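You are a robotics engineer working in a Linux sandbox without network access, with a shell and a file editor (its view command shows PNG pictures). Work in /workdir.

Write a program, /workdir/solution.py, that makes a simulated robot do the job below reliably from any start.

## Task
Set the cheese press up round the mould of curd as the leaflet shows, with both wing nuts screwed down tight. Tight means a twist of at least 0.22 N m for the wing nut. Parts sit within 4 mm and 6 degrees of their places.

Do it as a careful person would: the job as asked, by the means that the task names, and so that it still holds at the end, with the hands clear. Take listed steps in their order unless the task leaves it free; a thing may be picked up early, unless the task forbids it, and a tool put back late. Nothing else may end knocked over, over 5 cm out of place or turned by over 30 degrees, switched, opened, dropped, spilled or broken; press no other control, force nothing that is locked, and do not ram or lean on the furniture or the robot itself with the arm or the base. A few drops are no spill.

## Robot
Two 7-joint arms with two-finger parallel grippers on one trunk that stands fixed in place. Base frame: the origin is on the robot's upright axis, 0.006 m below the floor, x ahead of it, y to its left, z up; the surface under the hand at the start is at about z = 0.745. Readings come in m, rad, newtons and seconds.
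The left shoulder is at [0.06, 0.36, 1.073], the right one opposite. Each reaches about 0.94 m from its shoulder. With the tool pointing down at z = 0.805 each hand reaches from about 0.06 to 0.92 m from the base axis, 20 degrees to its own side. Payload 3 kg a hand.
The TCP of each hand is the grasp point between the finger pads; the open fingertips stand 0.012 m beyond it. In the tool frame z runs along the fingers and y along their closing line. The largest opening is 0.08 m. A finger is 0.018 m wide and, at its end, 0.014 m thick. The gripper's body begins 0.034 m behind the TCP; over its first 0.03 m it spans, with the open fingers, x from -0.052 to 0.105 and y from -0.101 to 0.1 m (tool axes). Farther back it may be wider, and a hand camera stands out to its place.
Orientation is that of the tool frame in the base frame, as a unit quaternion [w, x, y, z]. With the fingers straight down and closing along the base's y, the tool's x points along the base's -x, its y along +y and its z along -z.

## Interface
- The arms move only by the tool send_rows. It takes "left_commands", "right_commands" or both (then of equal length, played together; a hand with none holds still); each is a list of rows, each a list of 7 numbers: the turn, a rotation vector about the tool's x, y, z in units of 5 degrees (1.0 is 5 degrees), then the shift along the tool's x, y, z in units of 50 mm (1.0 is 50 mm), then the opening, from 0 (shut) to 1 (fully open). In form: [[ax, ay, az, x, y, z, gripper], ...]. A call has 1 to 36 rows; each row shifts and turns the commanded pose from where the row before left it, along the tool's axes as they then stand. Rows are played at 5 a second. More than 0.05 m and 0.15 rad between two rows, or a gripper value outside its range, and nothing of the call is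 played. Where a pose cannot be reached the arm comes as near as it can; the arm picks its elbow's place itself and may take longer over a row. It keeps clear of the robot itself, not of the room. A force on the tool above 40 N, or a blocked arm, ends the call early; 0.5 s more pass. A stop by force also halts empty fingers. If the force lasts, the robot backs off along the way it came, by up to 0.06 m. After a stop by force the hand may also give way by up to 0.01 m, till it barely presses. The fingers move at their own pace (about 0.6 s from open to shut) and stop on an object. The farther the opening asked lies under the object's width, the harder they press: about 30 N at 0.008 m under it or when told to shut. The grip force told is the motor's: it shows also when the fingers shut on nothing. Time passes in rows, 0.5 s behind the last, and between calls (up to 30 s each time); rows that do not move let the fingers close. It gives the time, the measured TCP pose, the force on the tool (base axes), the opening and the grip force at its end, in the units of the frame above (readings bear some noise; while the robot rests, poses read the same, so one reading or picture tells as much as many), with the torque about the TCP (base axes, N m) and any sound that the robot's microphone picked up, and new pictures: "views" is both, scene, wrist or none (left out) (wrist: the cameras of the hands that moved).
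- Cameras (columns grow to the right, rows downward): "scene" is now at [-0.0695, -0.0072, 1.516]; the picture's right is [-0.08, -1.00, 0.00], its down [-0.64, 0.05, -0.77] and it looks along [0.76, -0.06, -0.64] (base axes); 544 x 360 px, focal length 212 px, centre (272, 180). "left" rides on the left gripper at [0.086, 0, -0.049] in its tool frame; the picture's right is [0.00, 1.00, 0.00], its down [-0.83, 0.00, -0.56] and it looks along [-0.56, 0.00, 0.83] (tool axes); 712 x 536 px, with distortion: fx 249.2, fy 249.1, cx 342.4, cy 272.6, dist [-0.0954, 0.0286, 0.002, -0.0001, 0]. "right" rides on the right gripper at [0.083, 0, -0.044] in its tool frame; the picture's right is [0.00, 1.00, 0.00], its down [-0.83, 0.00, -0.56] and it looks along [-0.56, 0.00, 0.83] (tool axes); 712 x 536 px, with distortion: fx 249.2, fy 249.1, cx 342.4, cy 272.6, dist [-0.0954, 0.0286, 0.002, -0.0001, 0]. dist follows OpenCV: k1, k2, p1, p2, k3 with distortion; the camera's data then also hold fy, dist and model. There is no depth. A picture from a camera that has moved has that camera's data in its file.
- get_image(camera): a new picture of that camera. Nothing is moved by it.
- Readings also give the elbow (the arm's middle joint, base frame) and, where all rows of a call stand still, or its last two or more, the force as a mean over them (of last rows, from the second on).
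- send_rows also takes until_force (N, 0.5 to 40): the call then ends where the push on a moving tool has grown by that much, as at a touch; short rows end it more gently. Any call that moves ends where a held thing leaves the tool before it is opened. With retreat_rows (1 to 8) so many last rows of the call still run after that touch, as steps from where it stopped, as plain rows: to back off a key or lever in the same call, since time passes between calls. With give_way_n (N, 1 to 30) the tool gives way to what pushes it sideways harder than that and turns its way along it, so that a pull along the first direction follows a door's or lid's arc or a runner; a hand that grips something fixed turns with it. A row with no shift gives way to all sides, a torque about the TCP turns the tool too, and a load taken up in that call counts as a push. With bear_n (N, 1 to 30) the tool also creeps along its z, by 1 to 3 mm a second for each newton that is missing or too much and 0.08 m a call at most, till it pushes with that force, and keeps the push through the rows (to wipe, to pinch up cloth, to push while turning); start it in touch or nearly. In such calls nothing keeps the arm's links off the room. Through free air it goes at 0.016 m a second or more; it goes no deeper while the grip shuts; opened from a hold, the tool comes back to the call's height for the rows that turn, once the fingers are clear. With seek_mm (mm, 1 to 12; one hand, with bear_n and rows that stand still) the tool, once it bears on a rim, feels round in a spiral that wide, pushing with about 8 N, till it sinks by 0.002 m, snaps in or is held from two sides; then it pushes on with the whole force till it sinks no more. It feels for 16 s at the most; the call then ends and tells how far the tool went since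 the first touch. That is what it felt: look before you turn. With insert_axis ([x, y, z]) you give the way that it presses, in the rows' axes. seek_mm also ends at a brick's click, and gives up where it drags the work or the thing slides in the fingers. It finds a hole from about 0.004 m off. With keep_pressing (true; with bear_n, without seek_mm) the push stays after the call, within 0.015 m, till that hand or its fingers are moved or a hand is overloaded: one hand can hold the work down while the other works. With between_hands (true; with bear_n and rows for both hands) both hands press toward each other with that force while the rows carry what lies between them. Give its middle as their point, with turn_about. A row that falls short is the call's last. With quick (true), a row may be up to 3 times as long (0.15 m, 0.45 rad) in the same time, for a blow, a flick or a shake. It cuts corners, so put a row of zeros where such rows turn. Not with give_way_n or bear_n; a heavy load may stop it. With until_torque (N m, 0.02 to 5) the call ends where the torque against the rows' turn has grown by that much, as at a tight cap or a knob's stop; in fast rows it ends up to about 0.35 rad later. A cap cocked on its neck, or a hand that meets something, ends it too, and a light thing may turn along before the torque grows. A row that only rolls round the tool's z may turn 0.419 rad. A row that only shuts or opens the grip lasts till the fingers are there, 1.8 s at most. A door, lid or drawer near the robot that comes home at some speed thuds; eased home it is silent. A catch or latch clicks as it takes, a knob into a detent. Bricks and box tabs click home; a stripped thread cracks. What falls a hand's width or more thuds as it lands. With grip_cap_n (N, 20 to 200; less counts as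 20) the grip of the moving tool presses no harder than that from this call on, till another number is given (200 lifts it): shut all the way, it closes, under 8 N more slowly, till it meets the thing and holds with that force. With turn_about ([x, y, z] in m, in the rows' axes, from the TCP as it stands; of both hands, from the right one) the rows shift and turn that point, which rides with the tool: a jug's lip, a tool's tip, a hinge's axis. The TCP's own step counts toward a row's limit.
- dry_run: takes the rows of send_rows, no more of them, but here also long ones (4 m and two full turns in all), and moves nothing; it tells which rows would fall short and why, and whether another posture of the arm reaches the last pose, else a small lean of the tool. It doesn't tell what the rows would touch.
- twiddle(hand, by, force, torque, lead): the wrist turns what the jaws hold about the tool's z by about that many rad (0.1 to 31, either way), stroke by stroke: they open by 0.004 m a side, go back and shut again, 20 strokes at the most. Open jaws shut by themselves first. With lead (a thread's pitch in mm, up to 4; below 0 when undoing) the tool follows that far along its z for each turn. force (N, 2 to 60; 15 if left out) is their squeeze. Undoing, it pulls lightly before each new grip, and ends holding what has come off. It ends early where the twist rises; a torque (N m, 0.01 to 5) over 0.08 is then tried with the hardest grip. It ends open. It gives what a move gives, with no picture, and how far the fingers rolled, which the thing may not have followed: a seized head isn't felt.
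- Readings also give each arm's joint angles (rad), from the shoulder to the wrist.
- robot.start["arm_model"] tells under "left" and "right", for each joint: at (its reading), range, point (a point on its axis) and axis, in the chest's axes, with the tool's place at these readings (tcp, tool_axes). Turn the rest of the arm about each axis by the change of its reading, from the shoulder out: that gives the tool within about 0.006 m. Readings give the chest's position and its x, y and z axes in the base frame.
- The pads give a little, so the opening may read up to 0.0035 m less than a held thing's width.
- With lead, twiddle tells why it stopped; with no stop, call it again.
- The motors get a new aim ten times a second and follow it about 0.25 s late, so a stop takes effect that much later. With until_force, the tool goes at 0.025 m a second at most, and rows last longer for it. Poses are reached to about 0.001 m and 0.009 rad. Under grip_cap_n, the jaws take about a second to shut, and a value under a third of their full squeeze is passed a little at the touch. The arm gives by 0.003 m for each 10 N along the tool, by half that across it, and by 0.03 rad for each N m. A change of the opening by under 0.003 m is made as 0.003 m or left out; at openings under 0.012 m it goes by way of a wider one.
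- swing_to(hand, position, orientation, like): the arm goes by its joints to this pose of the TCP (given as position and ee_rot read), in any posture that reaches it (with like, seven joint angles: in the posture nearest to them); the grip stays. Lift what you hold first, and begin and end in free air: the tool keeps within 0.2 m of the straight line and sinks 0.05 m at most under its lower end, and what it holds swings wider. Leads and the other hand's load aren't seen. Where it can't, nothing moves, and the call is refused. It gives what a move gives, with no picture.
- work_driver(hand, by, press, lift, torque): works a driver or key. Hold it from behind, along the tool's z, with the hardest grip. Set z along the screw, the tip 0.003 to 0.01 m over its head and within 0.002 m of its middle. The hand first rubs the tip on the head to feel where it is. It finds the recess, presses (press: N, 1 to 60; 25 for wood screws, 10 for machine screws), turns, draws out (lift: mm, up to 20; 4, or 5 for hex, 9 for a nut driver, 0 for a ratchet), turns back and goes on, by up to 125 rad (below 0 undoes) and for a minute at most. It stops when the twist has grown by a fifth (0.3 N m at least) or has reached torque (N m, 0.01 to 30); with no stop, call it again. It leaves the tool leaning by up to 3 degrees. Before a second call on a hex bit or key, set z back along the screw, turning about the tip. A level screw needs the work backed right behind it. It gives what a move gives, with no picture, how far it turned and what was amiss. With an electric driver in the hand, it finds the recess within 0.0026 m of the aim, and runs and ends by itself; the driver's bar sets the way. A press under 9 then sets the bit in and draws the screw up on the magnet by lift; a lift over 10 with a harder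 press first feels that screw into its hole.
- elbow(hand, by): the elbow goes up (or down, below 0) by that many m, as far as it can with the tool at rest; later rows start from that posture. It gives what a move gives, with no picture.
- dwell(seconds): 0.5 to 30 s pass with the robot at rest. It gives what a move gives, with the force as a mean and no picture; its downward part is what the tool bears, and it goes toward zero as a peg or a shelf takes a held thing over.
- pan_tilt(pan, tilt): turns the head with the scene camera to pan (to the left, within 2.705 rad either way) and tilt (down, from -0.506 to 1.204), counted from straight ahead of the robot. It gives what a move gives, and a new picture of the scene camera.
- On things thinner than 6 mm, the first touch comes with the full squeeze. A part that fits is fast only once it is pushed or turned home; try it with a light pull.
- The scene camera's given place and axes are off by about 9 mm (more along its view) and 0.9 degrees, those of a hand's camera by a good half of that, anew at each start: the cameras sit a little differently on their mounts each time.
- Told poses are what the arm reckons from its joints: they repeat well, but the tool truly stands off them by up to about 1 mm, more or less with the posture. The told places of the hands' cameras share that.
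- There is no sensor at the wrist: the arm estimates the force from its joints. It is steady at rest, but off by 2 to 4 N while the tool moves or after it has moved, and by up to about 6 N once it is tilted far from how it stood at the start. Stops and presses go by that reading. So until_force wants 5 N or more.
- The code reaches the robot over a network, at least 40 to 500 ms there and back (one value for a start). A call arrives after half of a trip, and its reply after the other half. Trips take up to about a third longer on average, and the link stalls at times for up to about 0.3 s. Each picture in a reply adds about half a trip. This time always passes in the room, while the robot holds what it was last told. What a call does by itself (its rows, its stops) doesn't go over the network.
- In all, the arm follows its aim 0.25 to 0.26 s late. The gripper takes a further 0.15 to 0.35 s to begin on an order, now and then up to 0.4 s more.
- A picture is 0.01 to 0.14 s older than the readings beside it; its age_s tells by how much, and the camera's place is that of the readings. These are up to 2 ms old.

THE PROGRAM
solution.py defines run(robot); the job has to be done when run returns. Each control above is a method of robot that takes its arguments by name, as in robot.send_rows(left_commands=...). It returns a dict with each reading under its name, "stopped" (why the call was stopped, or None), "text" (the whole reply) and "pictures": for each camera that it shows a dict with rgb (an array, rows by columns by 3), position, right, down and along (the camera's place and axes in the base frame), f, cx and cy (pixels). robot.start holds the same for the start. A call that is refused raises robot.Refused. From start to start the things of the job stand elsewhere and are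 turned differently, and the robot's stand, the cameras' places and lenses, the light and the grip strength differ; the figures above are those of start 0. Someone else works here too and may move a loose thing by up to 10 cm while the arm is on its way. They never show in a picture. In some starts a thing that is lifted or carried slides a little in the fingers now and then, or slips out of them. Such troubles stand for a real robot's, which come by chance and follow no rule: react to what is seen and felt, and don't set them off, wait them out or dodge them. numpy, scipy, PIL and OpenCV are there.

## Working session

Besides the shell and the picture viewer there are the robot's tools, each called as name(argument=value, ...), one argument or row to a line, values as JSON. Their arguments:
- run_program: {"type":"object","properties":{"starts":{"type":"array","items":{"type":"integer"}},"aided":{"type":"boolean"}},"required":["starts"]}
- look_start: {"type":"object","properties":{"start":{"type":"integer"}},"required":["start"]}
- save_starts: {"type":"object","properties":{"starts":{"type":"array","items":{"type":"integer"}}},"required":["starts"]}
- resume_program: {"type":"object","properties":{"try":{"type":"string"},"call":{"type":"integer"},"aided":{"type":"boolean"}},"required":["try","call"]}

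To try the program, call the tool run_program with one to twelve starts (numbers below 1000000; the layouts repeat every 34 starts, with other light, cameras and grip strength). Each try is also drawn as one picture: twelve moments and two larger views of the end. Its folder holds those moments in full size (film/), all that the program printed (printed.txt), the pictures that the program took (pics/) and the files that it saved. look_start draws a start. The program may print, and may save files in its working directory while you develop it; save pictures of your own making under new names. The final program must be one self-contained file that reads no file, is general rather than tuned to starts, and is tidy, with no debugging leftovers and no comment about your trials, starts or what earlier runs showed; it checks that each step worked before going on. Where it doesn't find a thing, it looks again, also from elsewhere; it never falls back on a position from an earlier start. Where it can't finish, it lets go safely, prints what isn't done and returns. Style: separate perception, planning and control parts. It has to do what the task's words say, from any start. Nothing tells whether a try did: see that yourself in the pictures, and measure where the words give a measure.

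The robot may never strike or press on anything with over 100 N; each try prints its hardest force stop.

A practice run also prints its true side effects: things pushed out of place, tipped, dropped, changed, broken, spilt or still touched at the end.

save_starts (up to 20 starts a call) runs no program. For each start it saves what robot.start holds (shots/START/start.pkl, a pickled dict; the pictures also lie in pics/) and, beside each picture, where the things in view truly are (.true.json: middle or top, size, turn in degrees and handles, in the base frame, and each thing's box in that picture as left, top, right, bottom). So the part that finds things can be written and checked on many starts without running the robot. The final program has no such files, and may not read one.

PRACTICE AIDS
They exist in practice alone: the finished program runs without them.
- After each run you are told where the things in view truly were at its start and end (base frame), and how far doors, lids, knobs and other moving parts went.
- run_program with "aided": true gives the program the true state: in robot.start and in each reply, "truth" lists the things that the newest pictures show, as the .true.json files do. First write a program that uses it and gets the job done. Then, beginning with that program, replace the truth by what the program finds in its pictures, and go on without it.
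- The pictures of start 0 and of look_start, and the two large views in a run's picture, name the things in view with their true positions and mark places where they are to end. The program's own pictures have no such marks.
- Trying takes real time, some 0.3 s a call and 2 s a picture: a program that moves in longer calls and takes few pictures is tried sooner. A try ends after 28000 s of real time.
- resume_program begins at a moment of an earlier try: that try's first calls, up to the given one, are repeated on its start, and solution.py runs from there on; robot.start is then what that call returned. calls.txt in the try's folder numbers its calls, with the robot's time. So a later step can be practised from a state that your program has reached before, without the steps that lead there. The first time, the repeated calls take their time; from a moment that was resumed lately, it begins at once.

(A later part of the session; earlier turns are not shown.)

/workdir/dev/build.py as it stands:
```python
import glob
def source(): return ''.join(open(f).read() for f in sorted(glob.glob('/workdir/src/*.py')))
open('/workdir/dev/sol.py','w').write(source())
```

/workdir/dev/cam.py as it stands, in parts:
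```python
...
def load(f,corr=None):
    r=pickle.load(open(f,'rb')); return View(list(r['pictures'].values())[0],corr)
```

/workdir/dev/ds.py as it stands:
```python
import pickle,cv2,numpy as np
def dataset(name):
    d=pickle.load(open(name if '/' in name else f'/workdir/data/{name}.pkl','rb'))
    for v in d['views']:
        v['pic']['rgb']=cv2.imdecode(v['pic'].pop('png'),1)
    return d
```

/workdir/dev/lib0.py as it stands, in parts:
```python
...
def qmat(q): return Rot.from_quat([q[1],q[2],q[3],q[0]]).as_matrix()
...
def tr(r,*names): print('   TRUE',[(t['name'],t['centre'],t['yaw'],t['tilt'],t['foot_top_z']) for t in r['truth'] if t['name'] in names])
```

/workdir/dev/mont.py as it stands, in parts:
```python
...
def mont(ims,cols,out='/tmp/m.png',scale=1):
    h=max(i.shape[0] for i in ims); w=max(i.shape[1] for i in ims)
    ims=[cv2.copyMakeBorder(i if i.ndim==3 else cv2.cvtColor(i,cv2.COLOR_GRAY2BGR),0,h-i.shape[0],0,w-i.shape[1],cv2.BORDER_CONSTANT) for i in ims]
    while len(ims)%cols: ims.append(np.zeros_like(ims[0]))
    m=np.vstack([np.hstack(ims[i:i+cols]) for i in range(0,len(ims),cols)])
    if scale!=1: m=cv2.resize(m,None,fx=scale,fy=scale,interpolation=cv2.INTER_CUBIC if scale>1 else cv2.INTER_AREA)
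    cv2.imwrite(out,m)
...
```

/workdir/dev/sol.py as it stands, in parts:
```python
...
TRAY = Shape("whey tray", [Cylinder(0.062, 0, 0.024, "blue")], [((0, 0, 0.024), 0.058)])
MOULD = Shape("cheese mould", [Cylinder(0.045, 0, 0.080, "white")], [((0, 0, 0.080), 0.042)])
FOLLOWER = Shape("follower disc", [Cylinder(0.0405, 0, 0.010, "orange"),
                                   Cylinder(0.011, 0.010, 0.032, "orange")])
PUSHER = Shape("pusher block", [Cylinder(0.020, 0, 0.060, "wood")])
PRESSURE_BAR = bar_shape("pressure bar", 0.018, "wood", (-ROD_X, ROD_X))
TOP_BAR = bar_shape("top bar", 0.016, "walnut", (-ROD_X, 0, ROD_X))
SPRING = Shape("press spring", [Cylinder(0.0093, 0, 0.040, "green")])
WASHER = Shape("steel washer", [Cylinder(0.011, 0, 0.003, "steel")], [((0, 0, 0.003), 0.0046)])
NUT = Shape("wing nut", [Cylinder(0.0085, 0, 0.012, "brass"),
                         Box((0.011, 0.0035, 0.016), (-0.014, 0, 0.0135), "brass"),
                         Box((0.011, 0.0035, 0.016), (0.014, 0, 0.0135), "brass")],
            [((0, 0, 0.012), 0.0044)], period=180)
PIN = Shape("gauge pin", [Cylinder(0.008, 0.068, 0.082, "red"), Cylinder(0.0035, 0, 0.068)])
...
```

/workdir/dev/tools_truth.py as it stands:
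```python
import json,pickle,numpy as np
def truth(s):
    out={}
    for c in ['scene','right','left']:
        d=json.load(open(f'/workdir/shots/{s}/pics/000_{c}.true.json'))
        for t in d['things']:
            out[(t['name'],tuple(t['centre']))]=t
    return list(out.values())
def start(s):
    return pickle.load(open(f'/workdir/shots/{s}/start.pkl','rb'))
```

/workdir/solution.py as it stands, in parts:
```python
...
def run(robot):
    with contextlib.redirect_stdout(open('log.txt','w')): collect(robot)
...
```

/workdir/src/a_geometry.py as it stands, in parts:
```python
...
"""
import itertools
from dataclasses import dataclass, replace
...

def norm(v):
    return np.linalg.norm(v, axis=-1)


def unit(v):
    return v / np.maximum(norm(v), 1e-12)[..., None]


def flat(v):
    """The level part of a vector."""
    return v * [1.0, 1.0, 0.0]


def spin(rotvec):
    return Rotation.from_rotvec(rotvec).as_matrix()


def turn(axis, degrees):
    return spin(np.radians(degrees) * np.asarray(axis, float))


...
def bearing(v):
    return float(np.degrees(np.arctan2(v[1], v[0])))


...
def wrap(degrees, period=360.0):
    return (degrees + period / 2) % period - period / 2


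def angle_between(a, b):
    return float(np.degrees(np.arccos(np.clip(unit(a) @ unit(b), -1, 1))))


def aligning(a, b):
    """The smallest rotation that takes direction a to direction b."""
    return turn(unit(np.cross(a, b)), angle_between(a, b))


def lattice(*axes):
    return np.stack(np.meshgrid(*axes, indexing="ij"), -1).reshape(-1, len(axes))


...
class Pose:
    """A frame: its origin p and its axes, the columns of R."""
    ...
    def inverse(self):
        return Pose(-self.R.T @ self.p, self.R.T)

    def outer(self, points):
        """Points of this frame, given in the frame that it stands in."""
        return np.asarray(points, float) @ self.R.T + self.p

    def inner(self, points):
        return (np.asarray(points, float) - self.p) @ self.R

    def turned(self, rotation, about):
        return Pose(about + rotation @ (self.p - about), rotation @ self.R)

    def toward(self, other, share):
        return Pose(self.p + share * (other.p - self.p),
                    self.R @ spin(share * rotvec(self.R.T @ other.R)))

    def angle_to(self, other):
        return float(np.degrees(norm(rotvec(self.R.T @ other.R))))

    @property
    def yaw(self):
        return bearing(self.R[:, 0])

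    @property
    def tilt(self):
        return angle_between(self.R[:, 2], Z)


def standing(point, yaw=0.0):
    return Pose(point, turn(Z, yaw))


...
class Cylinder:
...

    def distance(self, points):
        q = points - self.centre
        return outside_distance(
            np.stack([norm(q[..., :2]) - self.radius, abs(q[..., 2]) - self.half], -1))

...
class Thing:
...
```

```bash
cd /workdir/dev && python -c "
from ds import *; from mont import mont
d=dataset('a5')
print([ (i,v['tag'],v['cam']) for i,v in enumerate(d['views'])])
print(d['truth'][0]); print(d['views'][1]['state'].keys()); print({k:v for k,v in d['views'][1]['pic'].items() if k!='rgb'})
ims=[v['pic']['rgb'][::-1,::-1,::-1].copy() if v['cam']!='scene' else v['pic']['rgb'][:,:,::-1].copy() for v in d['views']]
mont([ims[i] for i in (0,1,2,3,4,5,6,7,11,12,19,20)],3,scale=.8)
import tools_truth as t
s=t.start(0); print(s['arm_model'])
"
```

```text
[(0, 'scene', 'scene'), (1, 'survey', 'left'), (2, 'survey', 'left'), (3, 'survey', 'left'), (4, 'survey', 'left'), (5, 'rodtop-1', 'left'), (6, 'rodhov-1', 'left'), (7, 'whey tray', 'left'), (8, 'cheese mould', 'left'), (9, 'follower disc', 'left'), (10, 'pusher block', 'left'), (11, 'survey', 'right'), (12, 'survey', 'right'), (13, 'survey', 'right'), (14, 'survey', 'right'), (15, 'rodtop1', 'right'), (16, 'rodhov1', 'right'), (17, 'rodtop-1', 'right'), (18, 'rodhov-1', 'right'), (19, 'board', 'right'), (20, 'board', 'right')]
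{'name': 'cheese press base', 'centre': [0.688, -0.016, 0.857], 'size': [0.24, 0.15, 0.246], 'yaw': -85.0, 'tilt': 0, 'foot_top_z': [0.734, 0.98]}
dict_keys(['stopped', 'text', 'time_s', 'left_position', 'left_ee_rot', 'left_wrist_force', 'left_mean force', 'left_ft_torque', 'left_gripper_width', 'left_gripper_force', 'left_joint angles', 'left_elbow', 'right_position', 'right_ee_rot', 'right_wrist_force', 'right_mean force', 'right_ft_torque', 'right_gripper_width', 'right_gripper_force', 'right_joint angles', 'right_elbow', 'chest position', 'chest axes', 'head pan, tilt'])
{'position': array([0.5341, 0.3409, 1.1304]), 'right': array([0.0014, 1.    , 0.0014]), 'down': array([ 0.8279, -0.0019,  0.5609]), 'along': array([ 5.609e-01,  4.000e-04, -8.279e-01]), 'f': 249.2, 'cx': 342.4, 'cy': 272.6, 'fy': 249.1, 'dist': array([-0.0954,  0.0286,  0.002 , -0.0001,  0.    ]), 'model': 'radial', 'age_s': 0.029}
{'left': {'at': [0.23387, 0.20822, 0.08622, 1.85528, -0.01955, 1.07896, 0.32899], 'range': [[-2.86234, 2.86234], [-1.72788, 1.72788], [-2.86234, 2.86234], [0.10472, 3.03687], [-2.86234, 2.86234], [-0.57596, 3.12414], [-3.64774, 2.07694]], 'point': [[0.06, 0.36, 0.0], [0.06, 0.36, 0.0], [0.1236, 0.3449, 0.3092], [0.2002, 0.3193, 0.2922], [0.558, 0.1994, 0.1835], [0.558, 0.1994, 0.1835], [0.6413, 0.171, 0.0765]], 'axis': [[0.0, 0.0, -1.0], [0.2317, 0.9728, 0.0], [-0.2012, 0.0479, -0.9784], [0.3128, 0.9497, -0.0178], [-0.8345, 0.2837, 0.4724], [0.3216, 0.9469, -0.0006], [0.0003, 0.0005, 1.0]], 'slides': [False, False, False, False, False, False, False], 'tcp': [0.6413, 0.171, -0.0235], 'tool_axes': [[-1.0, -0.0016, 0.0003], [-0.0016, 1.0, -0.0005], [-0.0003, -0.0005, -1.0]]}, 'right': {'at': [0.01326, -0.2166, 0.08308, 2.43561, 0.02234, 0.92241, 0.08081], 'range': [[-2.86234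, 2.86234], [-1.72788, 1.72788], [-2.86234, 2.86234], [0.10472, 3.03687], [-2.86234, 2.86234], [-0.57596, 3.12414], [-3.64774, 2.07694]], 'point': [[0.06, -0.36, 0.0], [0.06, -0.36, 0.0], [-0.0079, -0.3609, 0.3086], [0.0723, -0.353, 0.3263], [0.4268, -0.3224, 0.16], [0.4268, -0.3224, 0.16], [0.5145, -0.3152, 0.0529]], 'axis': [[0.0, 0.0, 1.0], [-0.0133, 0.9999, 0.0], [-0.2148, -0.0029, 0.9767], [-0.0944, 0.9954, -0.0178], [0.7942, 0.0645, -0.6042], [-0.081, 0.9967, -0.0001], [-0.0004, -0.0001, -1.0]], 'slides': [False, False, False, False, False, False, False], 'tcp': [0.5144, -0.3152, -0.0471], 'tool_axes': [[-1.0, -0.0003, 0.0004], [-0.0003, 1.0, -0.0001], [-0.0004, -0.0001, -1.0]]}}
```

View /tmp/m.png

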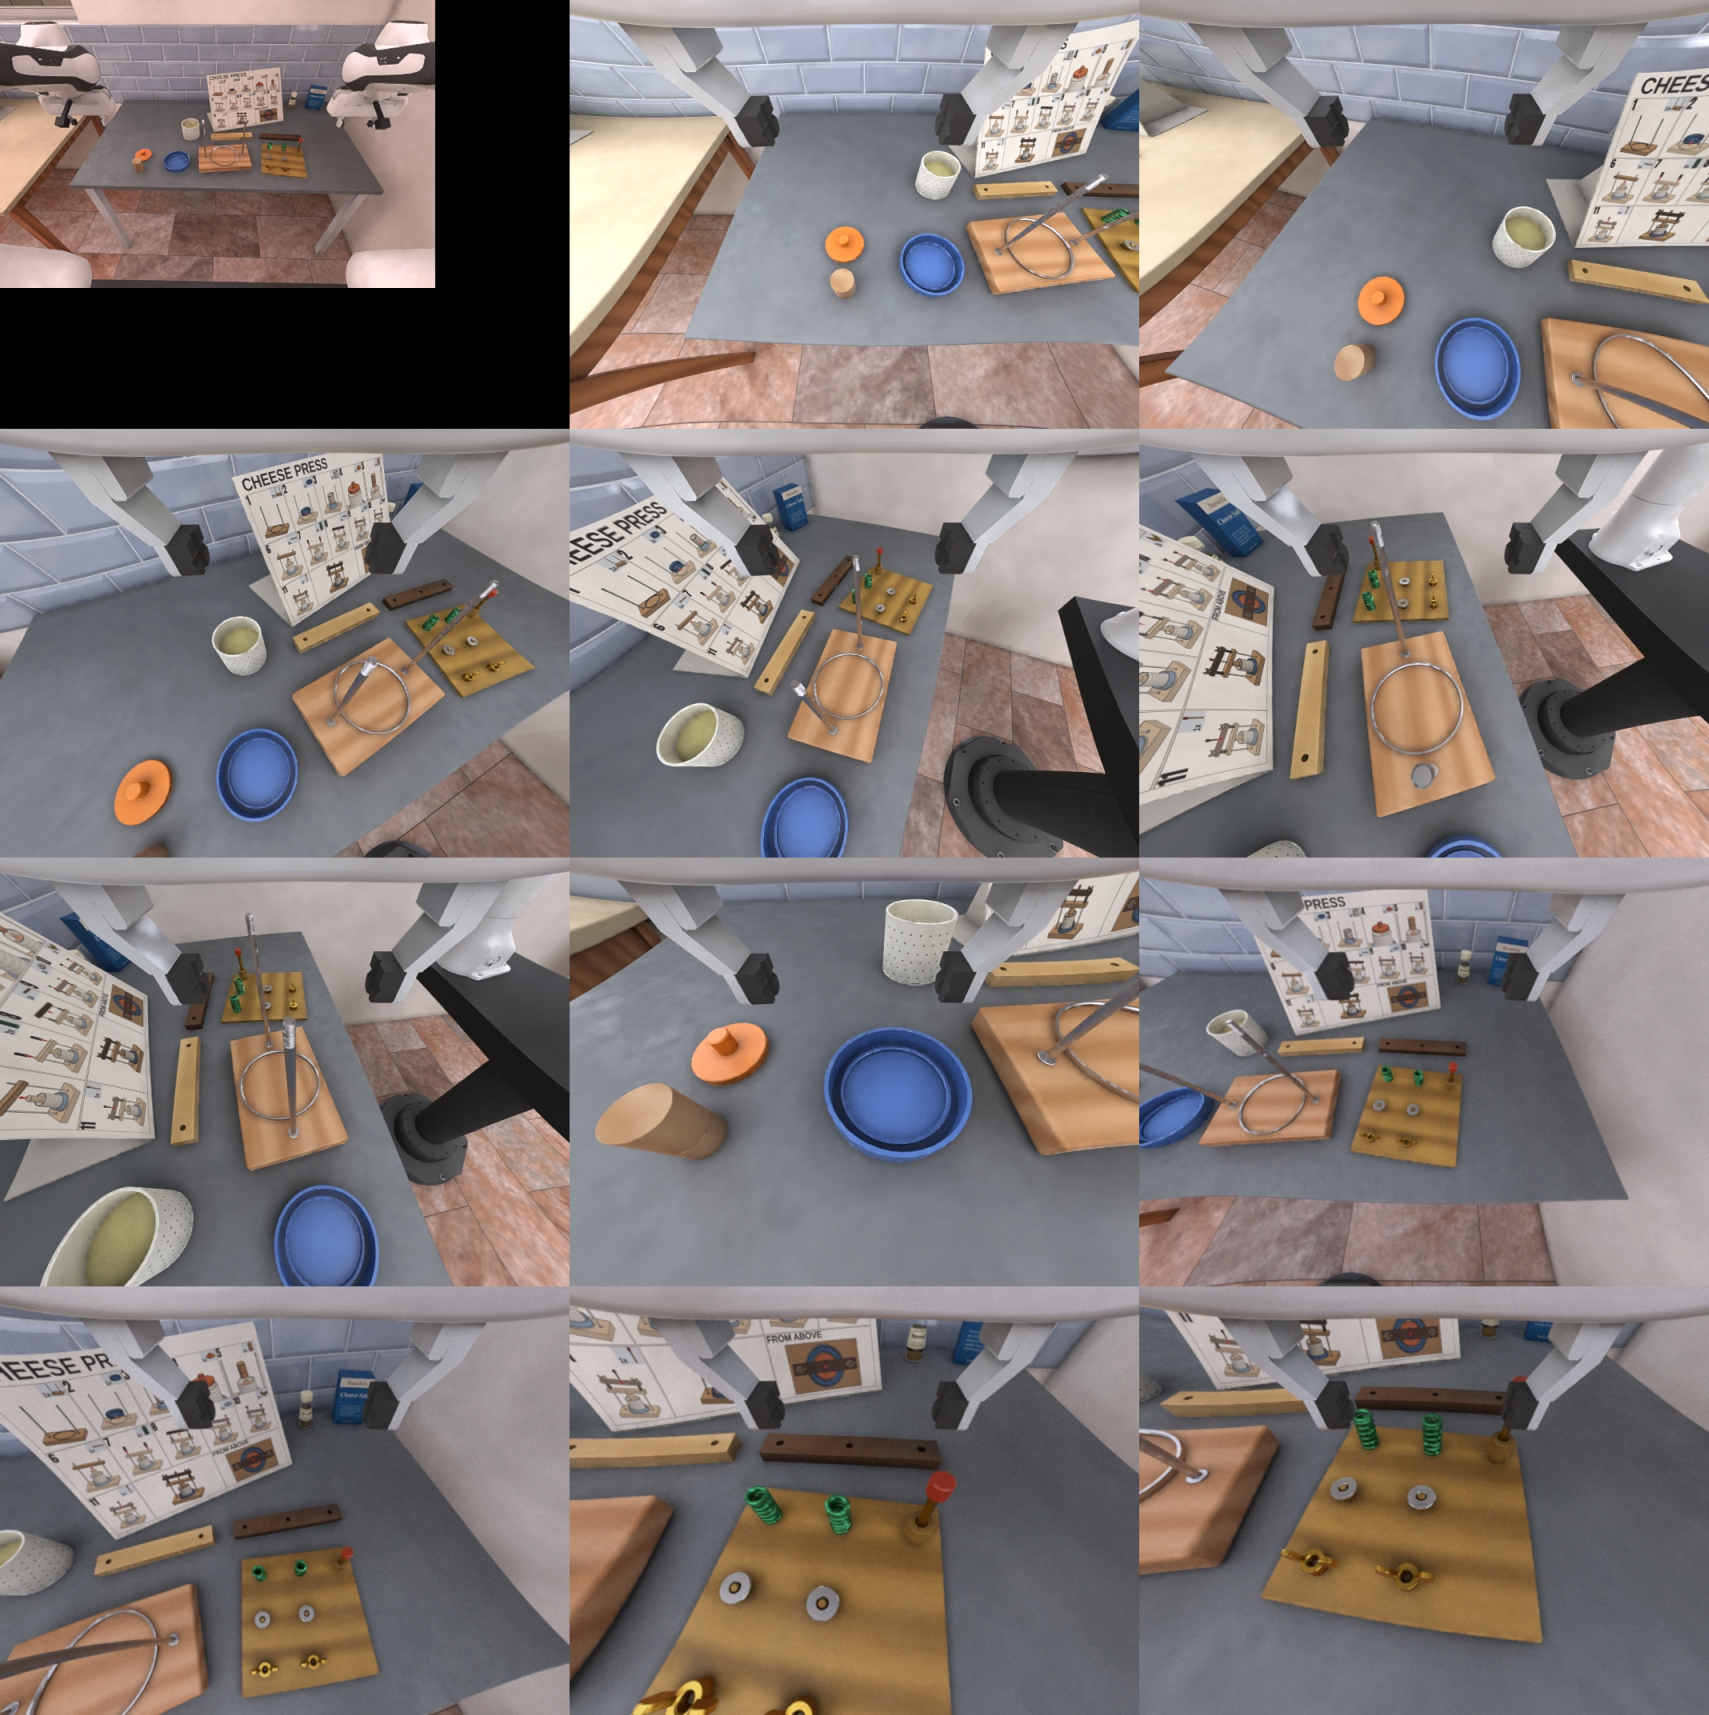

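```bash
cd /workdir/dev && cat > armchk.py <<'E'
from ds import *; from cam import qmat; import sol as S, tools_truth as t
np.set_printoptions(precision=3,suppress=True,linewidth=200)
def fk(m,q):
    P=S.Pose();pts=[]
    for p,a,q0,qq in zip(m['point'],m['axis'],m['at'],q):
        pts.append(P.outer(p)); P=P@S.Pose().turned(S.spin(S.unit(np.array(a))*(qq-q0)),np.array(p))
    return np.array(pts)+[0,0,1.073]
if __name__=='__main__':
  for s in (5,):
    d=dataset(f'a{s}');M=t.start(s)['arm_model']
    for v in d['views'][1:]:
        h=v['cam'];st=v['state'];pts=fk(M[h],st[h+'_joint angles']);R=qmat(st[h+'_ee_rot']);p=np.array(st[h+'_position'])
        hub=p-.207*R[:,2];u=pts[0]-hub;u=S.unit(u-(u@R[:,2])*R[:,2]);W=hub+.088*u
        print(h[0],v['tag'][:8].ljust(8),np.array(st[h+'_joint angles']).round(2),'W err',pts[4]-W,'reach',round(S.norm(pts[4]-pts[0]),3),'elbow lat',round((pts[3]-pts[0])@np.cross(S.Z,-u),3))
E
python armchk.py; python - <<'E'
import sys; sys.path.insert(0,'/workdir/dev')
import tools_truth as t, numpy as np
for s in range(0,34):
    T={x['name']:x for x in t.truth(s)}
    f=lambda n:'%.2f %5.2f %4d'%(*T[n]['centre'][:2],T[n]['yaw']) if n in T else '-'
    print(s,'|',' | '.join(f(n) for n in ('cheese press base','pressure bar','fittings board','top bar','leaflet')))
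print([(x['name'],x['centre'],x['size']) for x in t.truth(5)])
E
```

```text
l survey   [ 0.16  0.03 -0.13  2.01  0.    1.1   0.03] W err [ 0.    -0.001  0.   ] reach 0.519 elbow lat -0.001
l survey   [ 0.18  0.5  -0.12  1.4   0.06  1.25  0.32] W err [-0.    -0.003 -0.   ] reach 0.644 elbow lat -0.011
l survey   [ 0.31  0.5   0.05  1.39 -0.03  1.25 -0.07] W err [-0.     0.001  0.   ] reach 0.645 elbow lat 0.004
l survey   [ 0.34  0.37  0.22  1.56 -0.08  1.23 -0.66] W err [0.002 0.003 0.   ] reach 0.617 elbow lat 0.016
l rodtop-1 [ 0.37  0.58  0.23  1.42 -0.14  1.16 -1.11] W err [0.004 0.005 0.   ] reach 0.64 elbow lat 0.024
l rodhov-1 [ 0.25  0.48  0.22  1.57 -0.11  1.1  -1.25] W err [ 0.003  0.005 -0.   ] reach 0.613 elbow lat 0.022
l whey tra [ 0.22  0.51 -0.02  1.96  0.01  0.68  0.19] W err [-0.    -0.001 -0.   ] reach 0.53 elbow lat -0.003
l cheese m [ 0.2   1.17 -0.01  0.76  0.01  1.21  0.19] W err [ 0.    -0.001  0.   ] reach 0.712 elbow lat -0.001
l follower [ 0.    0.6  -0.09  1.8   0.07  0.74 -0.12] W err [ 0.001 -0.004 -0.   ] reach 0.566 elbow lat -0.013
l pusher b [ 0.    0.39 -0.09  2.16  0.05  0.59 -0.12] W err [ 0.001 -0.003  0.   ] reach 0.478 elbow lat -0.01
r survey   [-0.02  0.03  0.05  2.01 -0.    1.1   0.04] W err [-0.    -0.001  0.   ] reach 0.518 elbow lat -0.001
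r survey   [ 0.05  0.5   0.04  1.4  -0.02  1.25  0.36] W err [ 0.    -0.001 -0.   ] reach 0.644 elbow lat -0.004
r survey   [ 0.19  0.51  0.21  1.39 -0.11  1.25 -0.03] W err [ 0.002 -0.004 -0.   ] reach 0.645 elbow lat -0.018
r survey   [ 0.21  0.39  0.37  1.55 -0.14  1.23 -0.62] W err [ 0.003 -0.005  0.   ] reach 0.618 elbow lat -0.029
r rodtop1  [ 0.2   0.6   0.4   1.43 -0.24  1.17 -1.11] W err [ 0.006 -0.01  -0.   ] reach 0.639 elbow lat -0.041
r rodhov1  [ 0.07  0.5   0.39  1.57 -0.2   1.11 -1.24] W err [ 0.004 -0.009  0.   ] reach 0.614 elbow lat -0.039
r rodtop-1 [ 0.55  0.98  0.37  0.75 -0.31  1.45 -0.95] W err [ 0.005 -0.006 -0.001] reach 0.712 elbow lat -0.019
r rodhov-1 [ 0.37  0.79  0.39  1.1  -0.28  1.3  -1.02] W err [ 0.006 -0.009  0.   ] reach 0.684 elbow lat -0.035
r board    [-0.01  0.7   0.06  1.58 -0.06  0.86  0.08] W err [-0.    -0.003 -0.   ] reach 0.612 elbow lat -0.009
r board    [ 0.01  0.54  0.07  1.94 -0.06  0.66  0.12] W err [-0.    -0.003  0.   ] reach 0.534 elbow lat -0.01
0 | 0.72 -0.10 -105 | 0.85 -0.09  -95 | 0.69 -0.37  -95 | 0.85 -0.40  -95 | -
1 | 0.67  0.02  -76 | 0.83  0.06  -71 | 0.68 -0.27  -78 | 0.91 -0.23  -97 | -
2 | 0.67 -0.01  -88 | 0.83 -0.02  -88 | 0.71 -0.27  -85 | 0.88 -0.27  -79 | -
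3 | 0.71 -0.03  -94 | 0.84 -0.06 -100 | 0.63 -0.28 -103 | 0.85 -0.34 -100 | -
4 | 0.67  0.03  -87 | 0.83  0.07  -97 | 0.69 -0.28  -97 | 0.86 -0.19  -72 | -
5 | 0.69 -0.02  -85 | 0.86 -0.06  -87 | 0.69 -0.30  -98 | 0.86 -0.32  -94 | -
6 | 0.65  0.01 -106 | 0.80  0.01  -91 | 0.68 -0.26  -81 | 0.84 -0.27  -90 | -
7 | 0.67 -0.06 -107 | 0.88 -0.09  -91 | 0.64 -0.39 -115 | 0.86 -0.34 -112 | -
8 | 0.70 -0.07 -102 | 0.84 -0.04  -92 | 0.68 -0.33  -97 | 0.91 -0.33  -83 | -
9 | 0.69  0.01  -82 | 0.83  0.04  -84 | 0.68 -0.26  -75 | 0.86 -0.23  -80 | -
10 | 0.71  0.07  -79 | 0.88  0.05  -85 | 0.72 -0.22  -84 | 0.89 -0.23  -92 | -
11 | 0.67 -0.04  -73 | 0.86  0.01  -98 | 0.66 -0.32  -99 | 0.91 -0.24  -95 | -
12 | 0.72  0.00  -89 | 0.84 -0.01  -92 | 0.68 -0.29  -71 | 0.86 -0.28  -77 | -
13 | 0.69 -0.01  -73 | 0.86  0.03 -100 | 0.69 -0.31  -85 | 0.84 -0.25  -85 | -
14 | 0.66  0.08 -103 | 0.84  0.13  -85 | 0.71 -0.23  -75 | 0.86 -0.16  -84 | -
15 | 0.68  0.04  -90 | 0.83  0.05  -76 | 0.71 -0.24  -90 | 0.87 -0.19  -78 | -
16 | 0.70  0.08  -65 | 0.85  0.07  -88 | 0.74 -0.25  -84 | 0.88 -0.17  -84 | 1.00  0.20  -86
17 | 0.67 -0.06 -104 | 0.83 -0.09 -105 | 0.65 -0.37  -91 | 0.81 -0.33  -94 | -
18 | 0.71 -0.04 -105 | 0.88 -0.08  -97 | 0.72 -0.35  -84 | 0.91 -0.32 -104 | -
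19 | 0.67  0.00  -94 | 0.85 -0.03 -122 | 0.64 -0.25  -82 | 0.83 -0.28  -88 | -
20 | 0.67 -0.07  -92 | 0.83 -0.08  -98 | 0.59 -0.40  -99 | 0.78 -0.42  -85 | -
21 | 0.66 -0.01  -80 | 0.83 -0.01  -75 | 0.67 -0.31  -91 | 0.84 -0.31  -83 | -
22 | 0.68 -0.11 -108 | 0.85 -0.09 -109 | 0.66 -0.40  -89 | 0.83 -0.39  -99 | -
23 | 0.67  0.00  -86 | 0.86 -0.02  -87 | 0.66 -0.34  -90 | 0.90 -0.28  -78 | -
24 | 0.68 -0.07  -93 | 0.84 -0.03  -86 | 0.66 -0.36  -78 | 0.82 -0.29  -89 | -
25 | 0.70 -0.06 -106 | 0.87 -0.04 -110 | 0.70 -0.39  -98 | 0.86 -0.39  -99 | -
26 | 0.68  0.04  -73 | 0.87  0.06  -79 | 0.71 -0.23  -74 | 0.90 -0.28  -84 | -
27 | 0.69  0.10  -73 | 0.85  0.07  -86 | 0.71 -0.21  -91 | 0.88 -0.17  -88 | -
28 | 0.70 -0.03  -86 | 0.83 -0.08  -95 | 0.69 -0.33  -75 | 0.85 -0.33  -93 | -
29 | 0.69  0.11  -84 | 0.84  0.10  -73 | 0.74 -0.23 -100 | 0.92 -0.18  -86 | -
30 | 0.67 -0.04  -99 | 0.83 -0.08 -100 | 0.65 -0.35  -73 | 0.85 -0.34  -82 | -
31 | 0.72  0.01  -93 | 0.84  0.04  -88 | 0.68 -0.27  -72 | 0.83 -0.29  -87 | -
32 | 0.71  0.05  -77 | 0.85  0.11  -88 | 0.68 -0.22  -82 | 0.84 -0.26  -83 | -
33 | 0.70  0.05  -92 | 0.83  0.04  -87 | 0.70 -0.24  -90 | 0.87 -0.25 -100 | -
[('cheese press base', [0.688, -0.016, 0.857], [0.24, 0.15, 0.246]), ('whey tray', [0.665, 0.208, 0.746], [0.124, 0.124, 0.024]), ('cheese mould', [0.878, 0.162, 0.774], [0.09, 0.09, 0.08]), ('follower disc', [0.713, 0.382, 0.75], [0.081, 0.081, 0.032]), ('pusher block', [0.623, 0.377, 0.764], [0.04, 0.04, 0.06]), ('pressure bar', [0.857, -0.056, 0.743], [0.22, 0.036, 0.018]), ('gauge pin', [0.743, -0.383, 0.783], [0.016, 0.016, 0.082]), ('press spring', [0.762, -0.244, 0.762], [0.019, 0.019, 0.04]), ('press spring', [0.753, -0.313, 0.762], [0.019, 0.019, 0.04]), ('top bar', [0.857, -0.317, 0.742], [0.22, 0.036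, 0.016]), ('steel washer', [0.693, -0.235, 0.753], [0.022, 0.022, 0.003]), ('steel washer', [0.683, -0.304, 0.753], [0.022, 0.022, 0.003]), ('wing nut', [0.628, -0.226, 0.753], [0.039, 0.017, 0.022]), ('wing nut', [0.619, -0.295, 0.753], [0.039, 0.017, 0.022]), ('fittings board', [0.689, -0.3, 0.751], [0.2, 0.2, 0.034])]
```

```bash
cd /workdir && sed -i 's/^import itertools$/import heapq\nimport itertools/' src/a_geometry.py && python - <<'E'
p='/workdir/src/a_geometry.py'; s=open(p).read()
s=s.replace('''    def distance(self, points):
        return self.shape.distance(self.pose.inner(points))
''','''    @property
    def skin(self):
        return self.pose.outer(self.shape.skin)

    def at(self, pose):
        return Thing(self.shape, pose)

    def distance(self, points):
        return self.shape.distance(self.pose.inner(points))
''')
s=s.replace('''def spin(rotvec):
    return Rotation.from_rotvec(rotvec).as_matrix()
''','''def spin(vector):
    return cv2.Rodrigues(np.array(vector, float))[0]
''')
s=s.replace('''def norm(v):
    return np.linalg.norm(v, axis=-1)
''','''def norm(v):
    return np.sqrt(np.einsum("...i,...i", v, v))
''')
open(p,'w').write(s)
E
cat > src/e_planning.py <<'E'
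# =====================================================================================
# Planning
# =====================================================================================

DOWN = np.diag([-1.0, 1.0, -1.0])
WIDE_OPEN = 0.08
PAD_MIDDLE = 0.005  # beyond the TCP
ROOMY = 0.03  # more clearance than this is of no further use


def tool_pose(point, twist, pointing=-Z):
    """With no twist, the hand's camera is on the side towards the robot."""
    return Pose(point, aligning(-Z, pointing) @ turn(Z, twist) @ DOWN)


def twist_of(pose):
    return bearing(-aligning(pose.R[:, 2], -Z) @ pose.R[:, 0])


def beads(a, b, radius):
    """Spheres (x, y, z, radius) strung from a to b."""
    a, b = np.array([*a, radius]), np.array([*b, radius])
    count = int(norm(b - a) / radius) + 1
    return a + (b - a) * (np.arange(count + 1) / count)[:, None]


HAND = np.vstack(
    [beads((s * x, -y, z), (s * x, y, z), radius) for s in (-1, 1)
     for x, y, z, radius in ((0.011, 0.093, -0.043, 0.009), (0.010, 0.088, -0.066, 0.015),
                             (0.015, 0.085, -0.095, 0.018))]
    + [beads((0, -0.03, -0.044), (0, 0.03, -0.044), 0.01),
       beads((-0.038, 0, -0.061), (-0.038, 0, -0.073), 0.019),
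       beads((0.088, 0, -0.065), (0.099, 0, -0.068), 0.021),
       beads((0.035, 0, -0.097), (0.08, 0, -0.075), 0.007),
       beads((0, -0.045, -0.14), (0, 0.045, -0.14), 0.047)])
FINGER = np.vstack([beads((x, 0.005, 0.007), (x, 0.0095, 0.007), 0.005) for x in (-0.004, 0.004)]
                   + [beads((0, 0.008, -0.002), (0, 0.018, -0.024), 0.009)])


def finger_beads(gap):
    one = FINGER + [0, gap / 2, 0, 0]
    return np.vstack([one, one * [1, -1, 1, 1]])


def carried(pose, spheres):
    return np.c_[pose.outer(spheres[:, :3]), spheres[:, 3]]


def dots(points):
    return np.c_[points, np.zeros(len(points))]


def clearance(spheres, things, floor=-np.inf):
    """The least distance from the spheres to the things and to a level floor, up to ROOMY."""
    least = min(ROOMY, (spheres[:, 2] - spheres[:, 3]).min() - floor)
    for thing in things:
        reach = thing.shape.extent + least + spheres[:, 3]
        near = spheres[norm(spheres[:, :3] - thing.middle) < reach]
        if len(near):
            least = min(least, (thing.distance(near[:, :3]) - near[:, 3]).min())
    return least


class Limb:
    """What an arm reaches, and the room that it takes up, with its elbow up."""

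    UPPER_ARM, FOREARM, STRETCH, ROLL = 0.3266, 0.3928, 0.715, 156

    def __init__(self, side, shoulder):
        self.side, self.shoulder = side, shoulder  # side is 1 on the left, -1 on the right

    def wrist(self, pose):
        """The last joint's hub, and the direction from there to the wrist's centre."""
        axis = pose.R[:, 2]
        hub = pose.p - 0.207 * axis
        back = self.shoulder - hub
        return hub, unit(back - (back @ axis) * axis)

    def roll(self, pose):
        """How far the last joint stands from the middle of its range."""
        back = self.wrist(pose)[1] @ pose.R
        return wrap(bearing(back) + 45 * self.side)

    def strain(self, pose):
        """Zero for an easy pose, more towards the joints' limits, infinite beyond them."""
        hub, back = self.wrist(pose)
        line = hub + 0.088 * back - self.shoulder
        bend = angle_between(line, pose.R[:, 2])
        swing = angle_between(np.cross(back, pose.R[:, 2]), np.cross(line, Z))
        spare = np.array([(self.STRETCH - norm(line)) / 0.02, (norm(line) - 0.3) / 0.05,
                          (self.ROLL - abs(self.roll(pose))) / 30, (115 - bend) / 15,
                          (65 - swing) / 30])
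        return np.inf if spare.min() < 0 else float(np.maximum(1 - spare, 0).sum())

    def body(self, pose):
        """Spheres round the forearm, the wrist and the hand, without the fingers."""
        hub, back = self.wrist(pose)
        wrist = hub + 0.088 * back
        line, across = wrist - self.shoulder, np.cross(back, pose.R[:, 2])
        along = (self.UPPER_ARM ** 2 - self.FOREARM ** 2 + line @ line) / (2 * norm(line))
        line = unit(line)
        rise = np.sqrt(max(self.UPPER_ARM ** 2 - along ** 2, 0)) * unit(Z - line[2] * line)
        elbow = self.shoulder + along * line + rise
        fork = wrist + 0.075 * self.side * across
        return np.vstack([carried(pose, HAND), beads(hub, wrist, 0.066), beads(wrist, elbow, 0.07),
                          beads(fork, (wrist + elbow) / 2, 0.068)])

    def between(self, a, b, step=0.015, degrees=6.0):
        """Poses on from a to b, twisting the way round that the last joint allows."""
        twists = [twist_of(a), twist_of(b)]
        swing = bearing(b.p - self.shoulder) - bearing(a.p - self.shoulder)
        about = self.roll(b) - self.roll(a) + swing
        by = about + wrap(twists[1] - twists[0] - about)
        lean = angle_between(a.R[:, 2], b.R[:, 2])
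        count = int(max(norm(b.p - a.p) / step, (abs(by) + lean) / degrees)) + 1
        for share in np.arange(1, count + 1) / count:
            yield tool_pose(a.p + share * (b.p - a.p), twists[0] + share * by,
                            unit(a.R[:, 2] + share * (b.R[:, 2] - a.R[:, 2])))


@dataclass(frozen=True)
class Handling:
    """How a part is taken."""

    width: float  # between the pads
    gap: float  # the opening to come and go with
    level: float  # of the pads' middle above the part's foot
    floor: float  # the fingertips stay this far above its foot
    lift: float  # that brings it clear of its peg
    spots: tuple = ((0.0, 0.0),)  # for the pads, seen from above; they close along the part's y
    leans: tuple = (0, 15, 30, 45)


HANDLING = {
    TRAY: Handling(0.004, 0.020, 0.017, 0.009, 0.02, ((0, 0.060), (0, -0.060)), (0, 15, 30)),
    MOULD: Handling(0.0035, 0.024, 0.070, 0.0, 0.02, ((0, 0.0435), (0, -0.0435))),
    FOLLOWER: Handling(0.022, 0.040, 0.023, 0.013, 0.02),
    PUSHER: Handling(0.040, 0.060, 0.045, 0.0, 0.02),
    PRESSURE_BAR: Handling(0.036, 0.052, 0.011, 0.003, 0.02,
                           tuple((x, 0) for x in (-0.055, -0.045, 0.045, 0.055)), (0, 10, 20)),
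    TOP_BAR: Handling(0.036, 0.052, 0.010, 0.003, 0.02,
                      tuple((x, 0) for x in (0, -0.025, 0.025, -0.05, 0.05)), (0, 10, 20)),
    SPRING: Handling(0.0186, 0.034, 0.038, 0.0, 0.04),
    WASHER: Handling(0.022, 0.036, 0.003, -0.008, 0.025),
    NUT: Handling(0.017, 0.030, 0.009, 0.002, 0.025, leans=(0, 10, 20, 30)),
    PIN: Handling(0.016, 0.034, 0.075, 0.0, 0.04),
}


def same_looks(shape, pose):
    """The poses in which a part looks and fits as it does in this one."""
    return [pose @ standing((0, 0, 0), yaw) for yaw in range(0, 360, shape.period or 15)]


@dataclass(frozen=True)
class Grasp:
    """A way to take a part: where, leaning how far about the closing line, and from which side."""

    spot: tuple
    lean: float
    facing: np.ndarray  # the axes that the part is reckoned to have

    def on(self, thing):
        """The tool's pose for this grasp of the thing as it now lies."""
        rules, axis = HANDLING[thing.shape], thing.pose.R[:, 2]
        frame = Pose(thing.pose.p, aligning(self.facing[:, 2], axis) @ self.facing)
        if thing.shape.period:
            frame = min(same_looks(thing.shape, thing.pose), key=frame.angle_to)
        pads = frame @ Pose((*self.spot, rules.level), DOWN @ turn(Y, self.lean))
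        tips = pads.p[2] - abs(pads.R[2]) @ [0.009, 0, 0.007]
        floor = thing.skin[:, 2].min() + (rules.floor if axis[2] > 0.9 else 0.002)
        return pads @ Pose(-PAD_MIDDLE * Z) + max(floor - tips, 0) * Z


@dataclass
class Seat:
    """Where a part belongs, and from how far above it has to be let down."""

    pose: Pose
    entry: float


@dataclass
class Transfer:
    limb: Limb
    grasp: Grasp
    cost: float


class Planner:
    """Chooses arms, grasps and ways among the things of a scene."""

    def __init__(self, scene, limbs):
        self.scene, self.limbs = scene, limbs

    def column_cost(self, limb, pose, rise, gap, thing):
        """How awkward it is to come down to this pose and leave it again; infinite if barred."""
        strain = max(limb.strain(pose), limb.strain(pose + rise * Z))
        if strain == np.inf:
            return strain
        steps = np.linspace(0, rise, int(rise / 0.025) + 2)[:, None, None] * [0, 0, 1, 0]
        others = self.scene.others(thing)
        body = clearance(np.vstack(limb.body(pose) + steps), others, self.scene.table)
        if body < 0.002:
            return np.inf
        beside = [t for t in others if t.distance(pose.p + 0.012 * pose.R[:, 2]) > 0.003]
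        fingers = clearance(np.vstack(carried(pose, finger_beads(gap)) + steps), beside)
        if fingers < 0.001:
            return np.inf
        return strain + 3 * (1 - body / ROOMY) ** 2 + max(1 - fingers / 0.01, 0)

    def pick_cost(self, limb, thing, grasp):
        rules, pose = HANDLING[thing.shape], grasp.on(thing)
        cost = self.column_cost(limb, pose, 0.05, rules.gap, thing)
        if cost == np.inf or clearance(carried(pose, HAND), [thing]) < 0.003:
            return np.inf
        return cost + abs(limb.roll(pose)) / 400

    def placing(self, limb, thing, hold, seat):
        """The cost and the tool's pose for seating a part that has this pose in the hand."""
        options = []
        for place in same_looks(thing.shape, seat.pose):
            pose = place @ hold.inverse()
            cost = self.column_cost(limb, pose, seat.entry + 0.02, HANDLING[thing.shape].gap, thing)
            options.append((cost + abs(limb.roll(pose)) / 400, pose))
        return min(options, key=lambda option: option[0])

    def styles(self, shape):
        """Arms, spots and leans to take a part with, the most upright first."""
        rules = HANDLING[shape]
        leans = sorted({s * lean for lean in rules.leans for s in (-1, 1)}, key=abs)
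        return itertools.product(leans, self.limbs, rules.spots)

    def transfer(self, thing, seat):
        """The best way to take a part so that the same grasp seats it, or None."""
        best = Transfer(None, None, np.inf)
        for lean, limb, spot in self.styles(thing.shape):
            cost = abs(lean) / 20 + 10 * abs(spot[0])
            if cost >= best.cost:
                continue
            grasps = [Grasp(spot, lean, pose.R) for pose in same_looks(thing.shape, thing.pose)]
            costs = [cost + self.pick_cost(limb, thing, grasp) for grasp in grasps]
            if min(costs) < best.cost:
                grasp = grasps[np.argmin(costs)]
                hold = grasp.on(thing).inverse() @ thing.pose
                cost = min(costs) + self.placing(limb, thing, hold, seat)[0]
                if cost < best.cost:
                    best = Transfer(limb, grasp, cost)
        return best if best.limb else None

    def route(self, limb, start, goal, gap, load=None):
        """Tool poses on a free way from start to goal, or None. A load is carried low."""
        things, table = self.scene.others(load), self.scene.table
        extras = finger_beads(gap)
        if load:
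            extras = np.vstack([extras, dots(start.inner(load.skin))])

        def room(pose):
            return clearance(np.vstack([limb.body(pose), carried(pose, extras)]), things, table)

        ends = [(end.p, room(end) - 0.002) for end in (start, goal)]

        def free(pose):
            wanted = min(0.016, *(have + 0.3 * max(norm(pose.p - p) - 0.06, 0) for p, have in ends))
            reached = limb.strain(pose) < np.inf or norm(pose.p - start.p) < 0.03
            return reached and room(pose) >= wanted

        for vias in self.detours(limb, start, goal, 4 if load else 0):
            if all(map(free, vias)):
                legs = list(zip([start] + vias, vias + [goal]))
                if all(free(pose) for leg in legs for pose in limb.between(*leg)):
                    return [pose for leg in legs for pose in limb.between(*leg, 0.03, 7.5)]
        return None

    def detours(self, limb, start, goal, height_cost):
        """Pairs of poses to pass through, the cheapest first."""
        yield []
        straight = [start, *limb.between(start, goal)]
        low, high = min(start.p[2], goal.p[2]), self.scene.table + 0.42
        dice, count = np.random.default_rng(0), 1200
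        shares = np.sort(dice.uniform(-0.4, 1.4, (2, count, 2)).clip(0, 1))
        points = start.p + shares[0, ..., None] * (goal.p - start.p)
        points += dice.normal(0, 0.09, (count, 2, 3)) * (dice.random((count, 2, 1)) < 0.6)
        points[..., 2] = low + (high - low) * dice.random((count, 1)) ** 1.5
        points[..., 2] = np.maximum(points[..., 2], [start.p[2], goal.p[2]])
        cost = (norm(points[:, 0] - start.p) + norm(points[:, 1] - points[:, 0])
                + norm(goal.p - points[:, 1]) + height_cost * points[..., 2].max(1))
        for i in np.argsort(cost):
            yield [Pose(point, straight[round(share * (len(straight) - 1))].R)
                   for point, share in zip(points[i], shares[1, i])]

    def presses(self, bar):
        """Arms, and poses in the bar's frame, for shut fingertips to bear on it near an end."""
        for lean, limb, x, twist in itertools.product((15, 30, 45), self.limbs, (-0.094, 0.094),
                                                      (180, 0)):
            point = bar.pose.outer((x, 0, bar.shape.height))
            away = bearing(point - limb.shoulder)
            pointing = turn(Z, away) @ turn(Y, -lean) @ -Z
            pose = tool_pose(point, away - limb.side * twist * 0.95, pointing)
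            lowest = [-0.009 * np.sign(pose.R[2, 0]), 0, 0.012]
            yield limb, bar.pose.inverse() @ (pose + -pose.R @ lowest)

    def drag(self, bar, seat):
        """An arm, and tool poses that slide a bar towards where it can be taken; or None."""
        others, presses = self.scene.others(bar), list(self.presses(bar))
        margin = min(0.012, clearance(dots(bar.skin), others) - 0.001)
        grasps = []
        for lean, limb, spot in self.styles(bar.shape):
            hold = Grasp(spot, lean, bar.pose.R).on(bar).inverse() @ bar.pose
            if self.placing(limb, bar, hold, seat)[0] < np.inf:
                grasps += [(limb, pose @ hold.inverse()) for pose in same_looks(bar.shape, Pose())]

        def pose_at(cell):
            return standing(bar.pose.p + flat(np.array(cell)) * 0.02, bar.pose.yaw + 8 * cell[2])

        def can_press(pose, limb, press):
            return self.column_cost(limb, pose @ press, 0.025, 0, bar) < 2.8

        def can_take(pose):
            return any(self.column_cost(limb, pose @ grasp, 0.05, 0.06, bar) < 1.3
                       for limb, grasp in grasps)

        def can_pass(pose):
            return (self.scene.on_table(pose.p)
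                    and clearance(dots(bar.at(pose).skin), others) >= margin
                    and any(can_press(pose, *press) for press in presses))

        def remaining(cell):
            return norm(pose_at(cell).p - self.scene.free_spot) / 0.02

        moves = [(i, j, 0) for i, j in lattice([-1, 0, 1], [-1, 0, 1])] + [(0, 0, 1), (0, 0, -1)]
        queue, seen = [(0, 0, [(0, 0, 0)])], {(0, 0, 0)}
        while queue and len(seen) < 6000:
            _, cost, cells = heapq.heappop(queue)
            if not can_pass(pose_at(cells[-1])):
                continue
            if len(cells) > 1 and can_take(pose_at(cells[-1])):
                runs = [(limb, [pose @ press for pose in itertools.takewhile(
                    lambda pose: can_press(pose, limb, press), map(pose_at, cells))])
                    for limb, press in presses]
                limb, poses = max(runs, key=lambda run: len(run[1]))
                return (limb, poses) if len(poses) > 1 else None
            for move in moves:
                cell = tuple(np.add(cells[-1], move))
                if cell not in seen:
                    seen.add(cell)
                    spent = cost + norm(np.multiply(move, [1, 1, 3]))
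                    heapq.heappush(queue, (spent + 0.8 * remaining(cell), spent, cells + [cell]))
        return None


E
cat > dev/plantest.py <<'E'
import build, sol as S, numpy as np, tools_truth as tt, time, sys, cv2
SH={s.name:s for s in vars(S).values() if isinstance(s,S.Shape)}; SH['cheese press base']=S.BASE
class Scene:
    def __init__(s,n):
        T={}
        for t in tt.truth(n):
            if t['name'] in SH: T[t['name'],round(t['centre'][0],2),round(t['centre'][1],2)]=S.Thing(SH[t['name']],S.standing([*t['centre'][:2],t['foot_top_z'][0]],t['yaw']))
        s.things=list(T.values()); s.base=s.all(S.BASE)[0]; s.table=s.base.pose.p[2]
        s.free_spot=s.all(S.TRAY)[0].pose.p+[0,.1,0]
        s.things=[t for t in s.things if t.shape is not S.LEAFLET]
        far=max(t.skin[:,0].max() for t in s.things if abs(t.pose.p[1]-s.base.pose.p[1])<.33)
        s.things.append(S.Thing(S.LEAFLET,S.standing([far+.03+.096,s.base.pose.p[1],s.table],-90)))
        s.hull=cv2.convexHull(np.vstack([t.skin[:,:2] for t in s.things]).astype(np.float32))
    def all(s,sh): return [t for t in s.things if t.shape is sh]
    def others(s,t): return [x for x in s.things if x is not t]
    def on_table(s,p): return cv2.pointPolygonTest(s.hull,(float(p[0]),float(p[1])),True)>0
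R=S.ROD_X
STEPS=[(S.TRAY,0,.031,.012),(S.MOULD,0,.035,.022),(S.FOLLOWER,0,.085,.03),(S.PUSHER,0,.095,.022),(S.PRESSURE_BAR,0,.155,.091),(S.SPRING,-R,.173,.073),(S.SPRING,R,.173,.073),(S.TOP_BAR,0,.213,.033),(S.WASHER,-R,.229,.017),(S.WASHER,R,.229,.017),(S.NUT,-R,.239,.007),(S.NUT,R,.239,.007),(S.PIN,0,.173,.056)]
L=[S.Limb(1,np.array([.06,.36,1.073])),S.Limb(-1,np.array([.06,-.36,1.073]))]
for n in map(int,sys.argv[1:]):
    sc=Scene(n); P=S.Planner(sc,L); done=[]; o=[];t00=time.time()
    for sh,x,z,e in STEPS:
        c=[t for t in sc.all(sh) if t not in done]
        if not c: o.append('missing');continue
        t=c[0];seat=S.Seat(sc.base.pose@S.Pose((x,0,z)),e);tr=P.transfer(t,seat);msg=''
        while tr is None and sh in(S.TOP_BAR,S.PRESSURE_BAR) and len(msg)<60:
            t0=time.time();d=P.drag(t,seat)
            if not d: msg+='[NODRAG]';break
            p0=t.pose;t.pose=d[1][-1]@d[1][0].inverse()@t.pose; msg+='[%s %d,%d,%d %.0fs]'%('RL'[d[0].side>0],*(100*(t.pose.p-p0.p)[:2]).round(),round(t.pose.yaw-p0.yaw),time.time()-t0);tr=P.transfer(t,seat)
        if tr:
            g=tr.grasp.on(t);hold=g.inverse()@t.pose;c,pl=P.placing(tr.limb,t,hold,seat);H=S.HANDLING[sh];t.pose=t.pose+H.lift*S.Z
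            t0=time.time();r=P.route(tr.limb,g+H.lift*S.Z,pl+(e+.02)*S.Z,H.width,t)
            msg+='%s%d c%.1f '%('RL'[tr.limb.side>0],tr.grasp.lean,tr.cost)+('h%d'%(100*(max((p@hold).p[2] for p in r)-sc.table)) if r else 'NOROUTE')+('(%.0fs)'%(time.time()-t0) if time.time()-t0>2 else '')
        else: msg+='NONE'
        o.append(sh.name.split()[-1][:2]+':'+msg);t.pose=seat.pose;done.append(t)
    print(n,'%.0fs'%(time.time()-t00),' '.join(o),flush=True)
E
cd dev && time python plantest.py 0 1 5 7
```

```text
0 8s tr:R0 c0.0 h7 mo:L0 c0.0 h10 di:L45 c4.3 h13 bl:L-15 c3.0 h13(2s) ba:[NODRAG]NONE sp:R-15 c2.8 h26 sp:R0 c3.0 h26 ba:R0 c1.3 h26 wa:R0 c1.0 h26 wa:R0 c0.9 h26 nu:R0 c0.4 h26 nu:R0 c0.5 h26 pi:R0 c0.6 h24
1 16s tr:L0 c0.0 h6 mo:L0 c0.1 h17(2s) di:L0 c0.4 h24(5s) bl:L0 c0.2 h13(4s) ba:[NODRAG]NONE sp:R0 c2.7 h26 sp:R0 c2.9 h26 ba:[R -6,6,0 0s]R-10 c1.9 h26 wa:R0 c0.7 h26 wa:R0 c0.9 h26 nu:R0 c0.4 h26 nu:R0 c0.5 h26 pi:R0 c0.6 h24
5 15s tr:L0 c0.0 h6 mo:L0 c1.6 h15 di:L0 c0.5 h24(5s) bl:L0 c0.2 h18(4s) ba:[NODRAG]NONE sp:R-15 c2.8 h26 sp:R0 c2.8 h26 ba:R-10 c3.4 h26 wa:R0 c0.6 h26 wa:R0 c0.8 h26 nu:R0 c0.3 h26 nu:R0 c0.4 h26 pi:R0 c0.5 h24
7 12s tr:R0 c0.0 h6 mo:L0 c1.1 h20 di:L0 c0.3 h13 bl:L0 c0.1 h16(3s) ba:[NODRAG]NONE sp:R0 c2.6 h26 sp:R0 c3.0 h26 ba:R-10 c1.1 h26 wa:R0 c0.7 h26 wa:R0 c0.9 h26 nu:R0 c0.2 h26 nu:R0 c0.5 h26 pi:R0 c0.6 h24
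real	0m51.811s
user	0m51.912s
sys	0m0.036s
```

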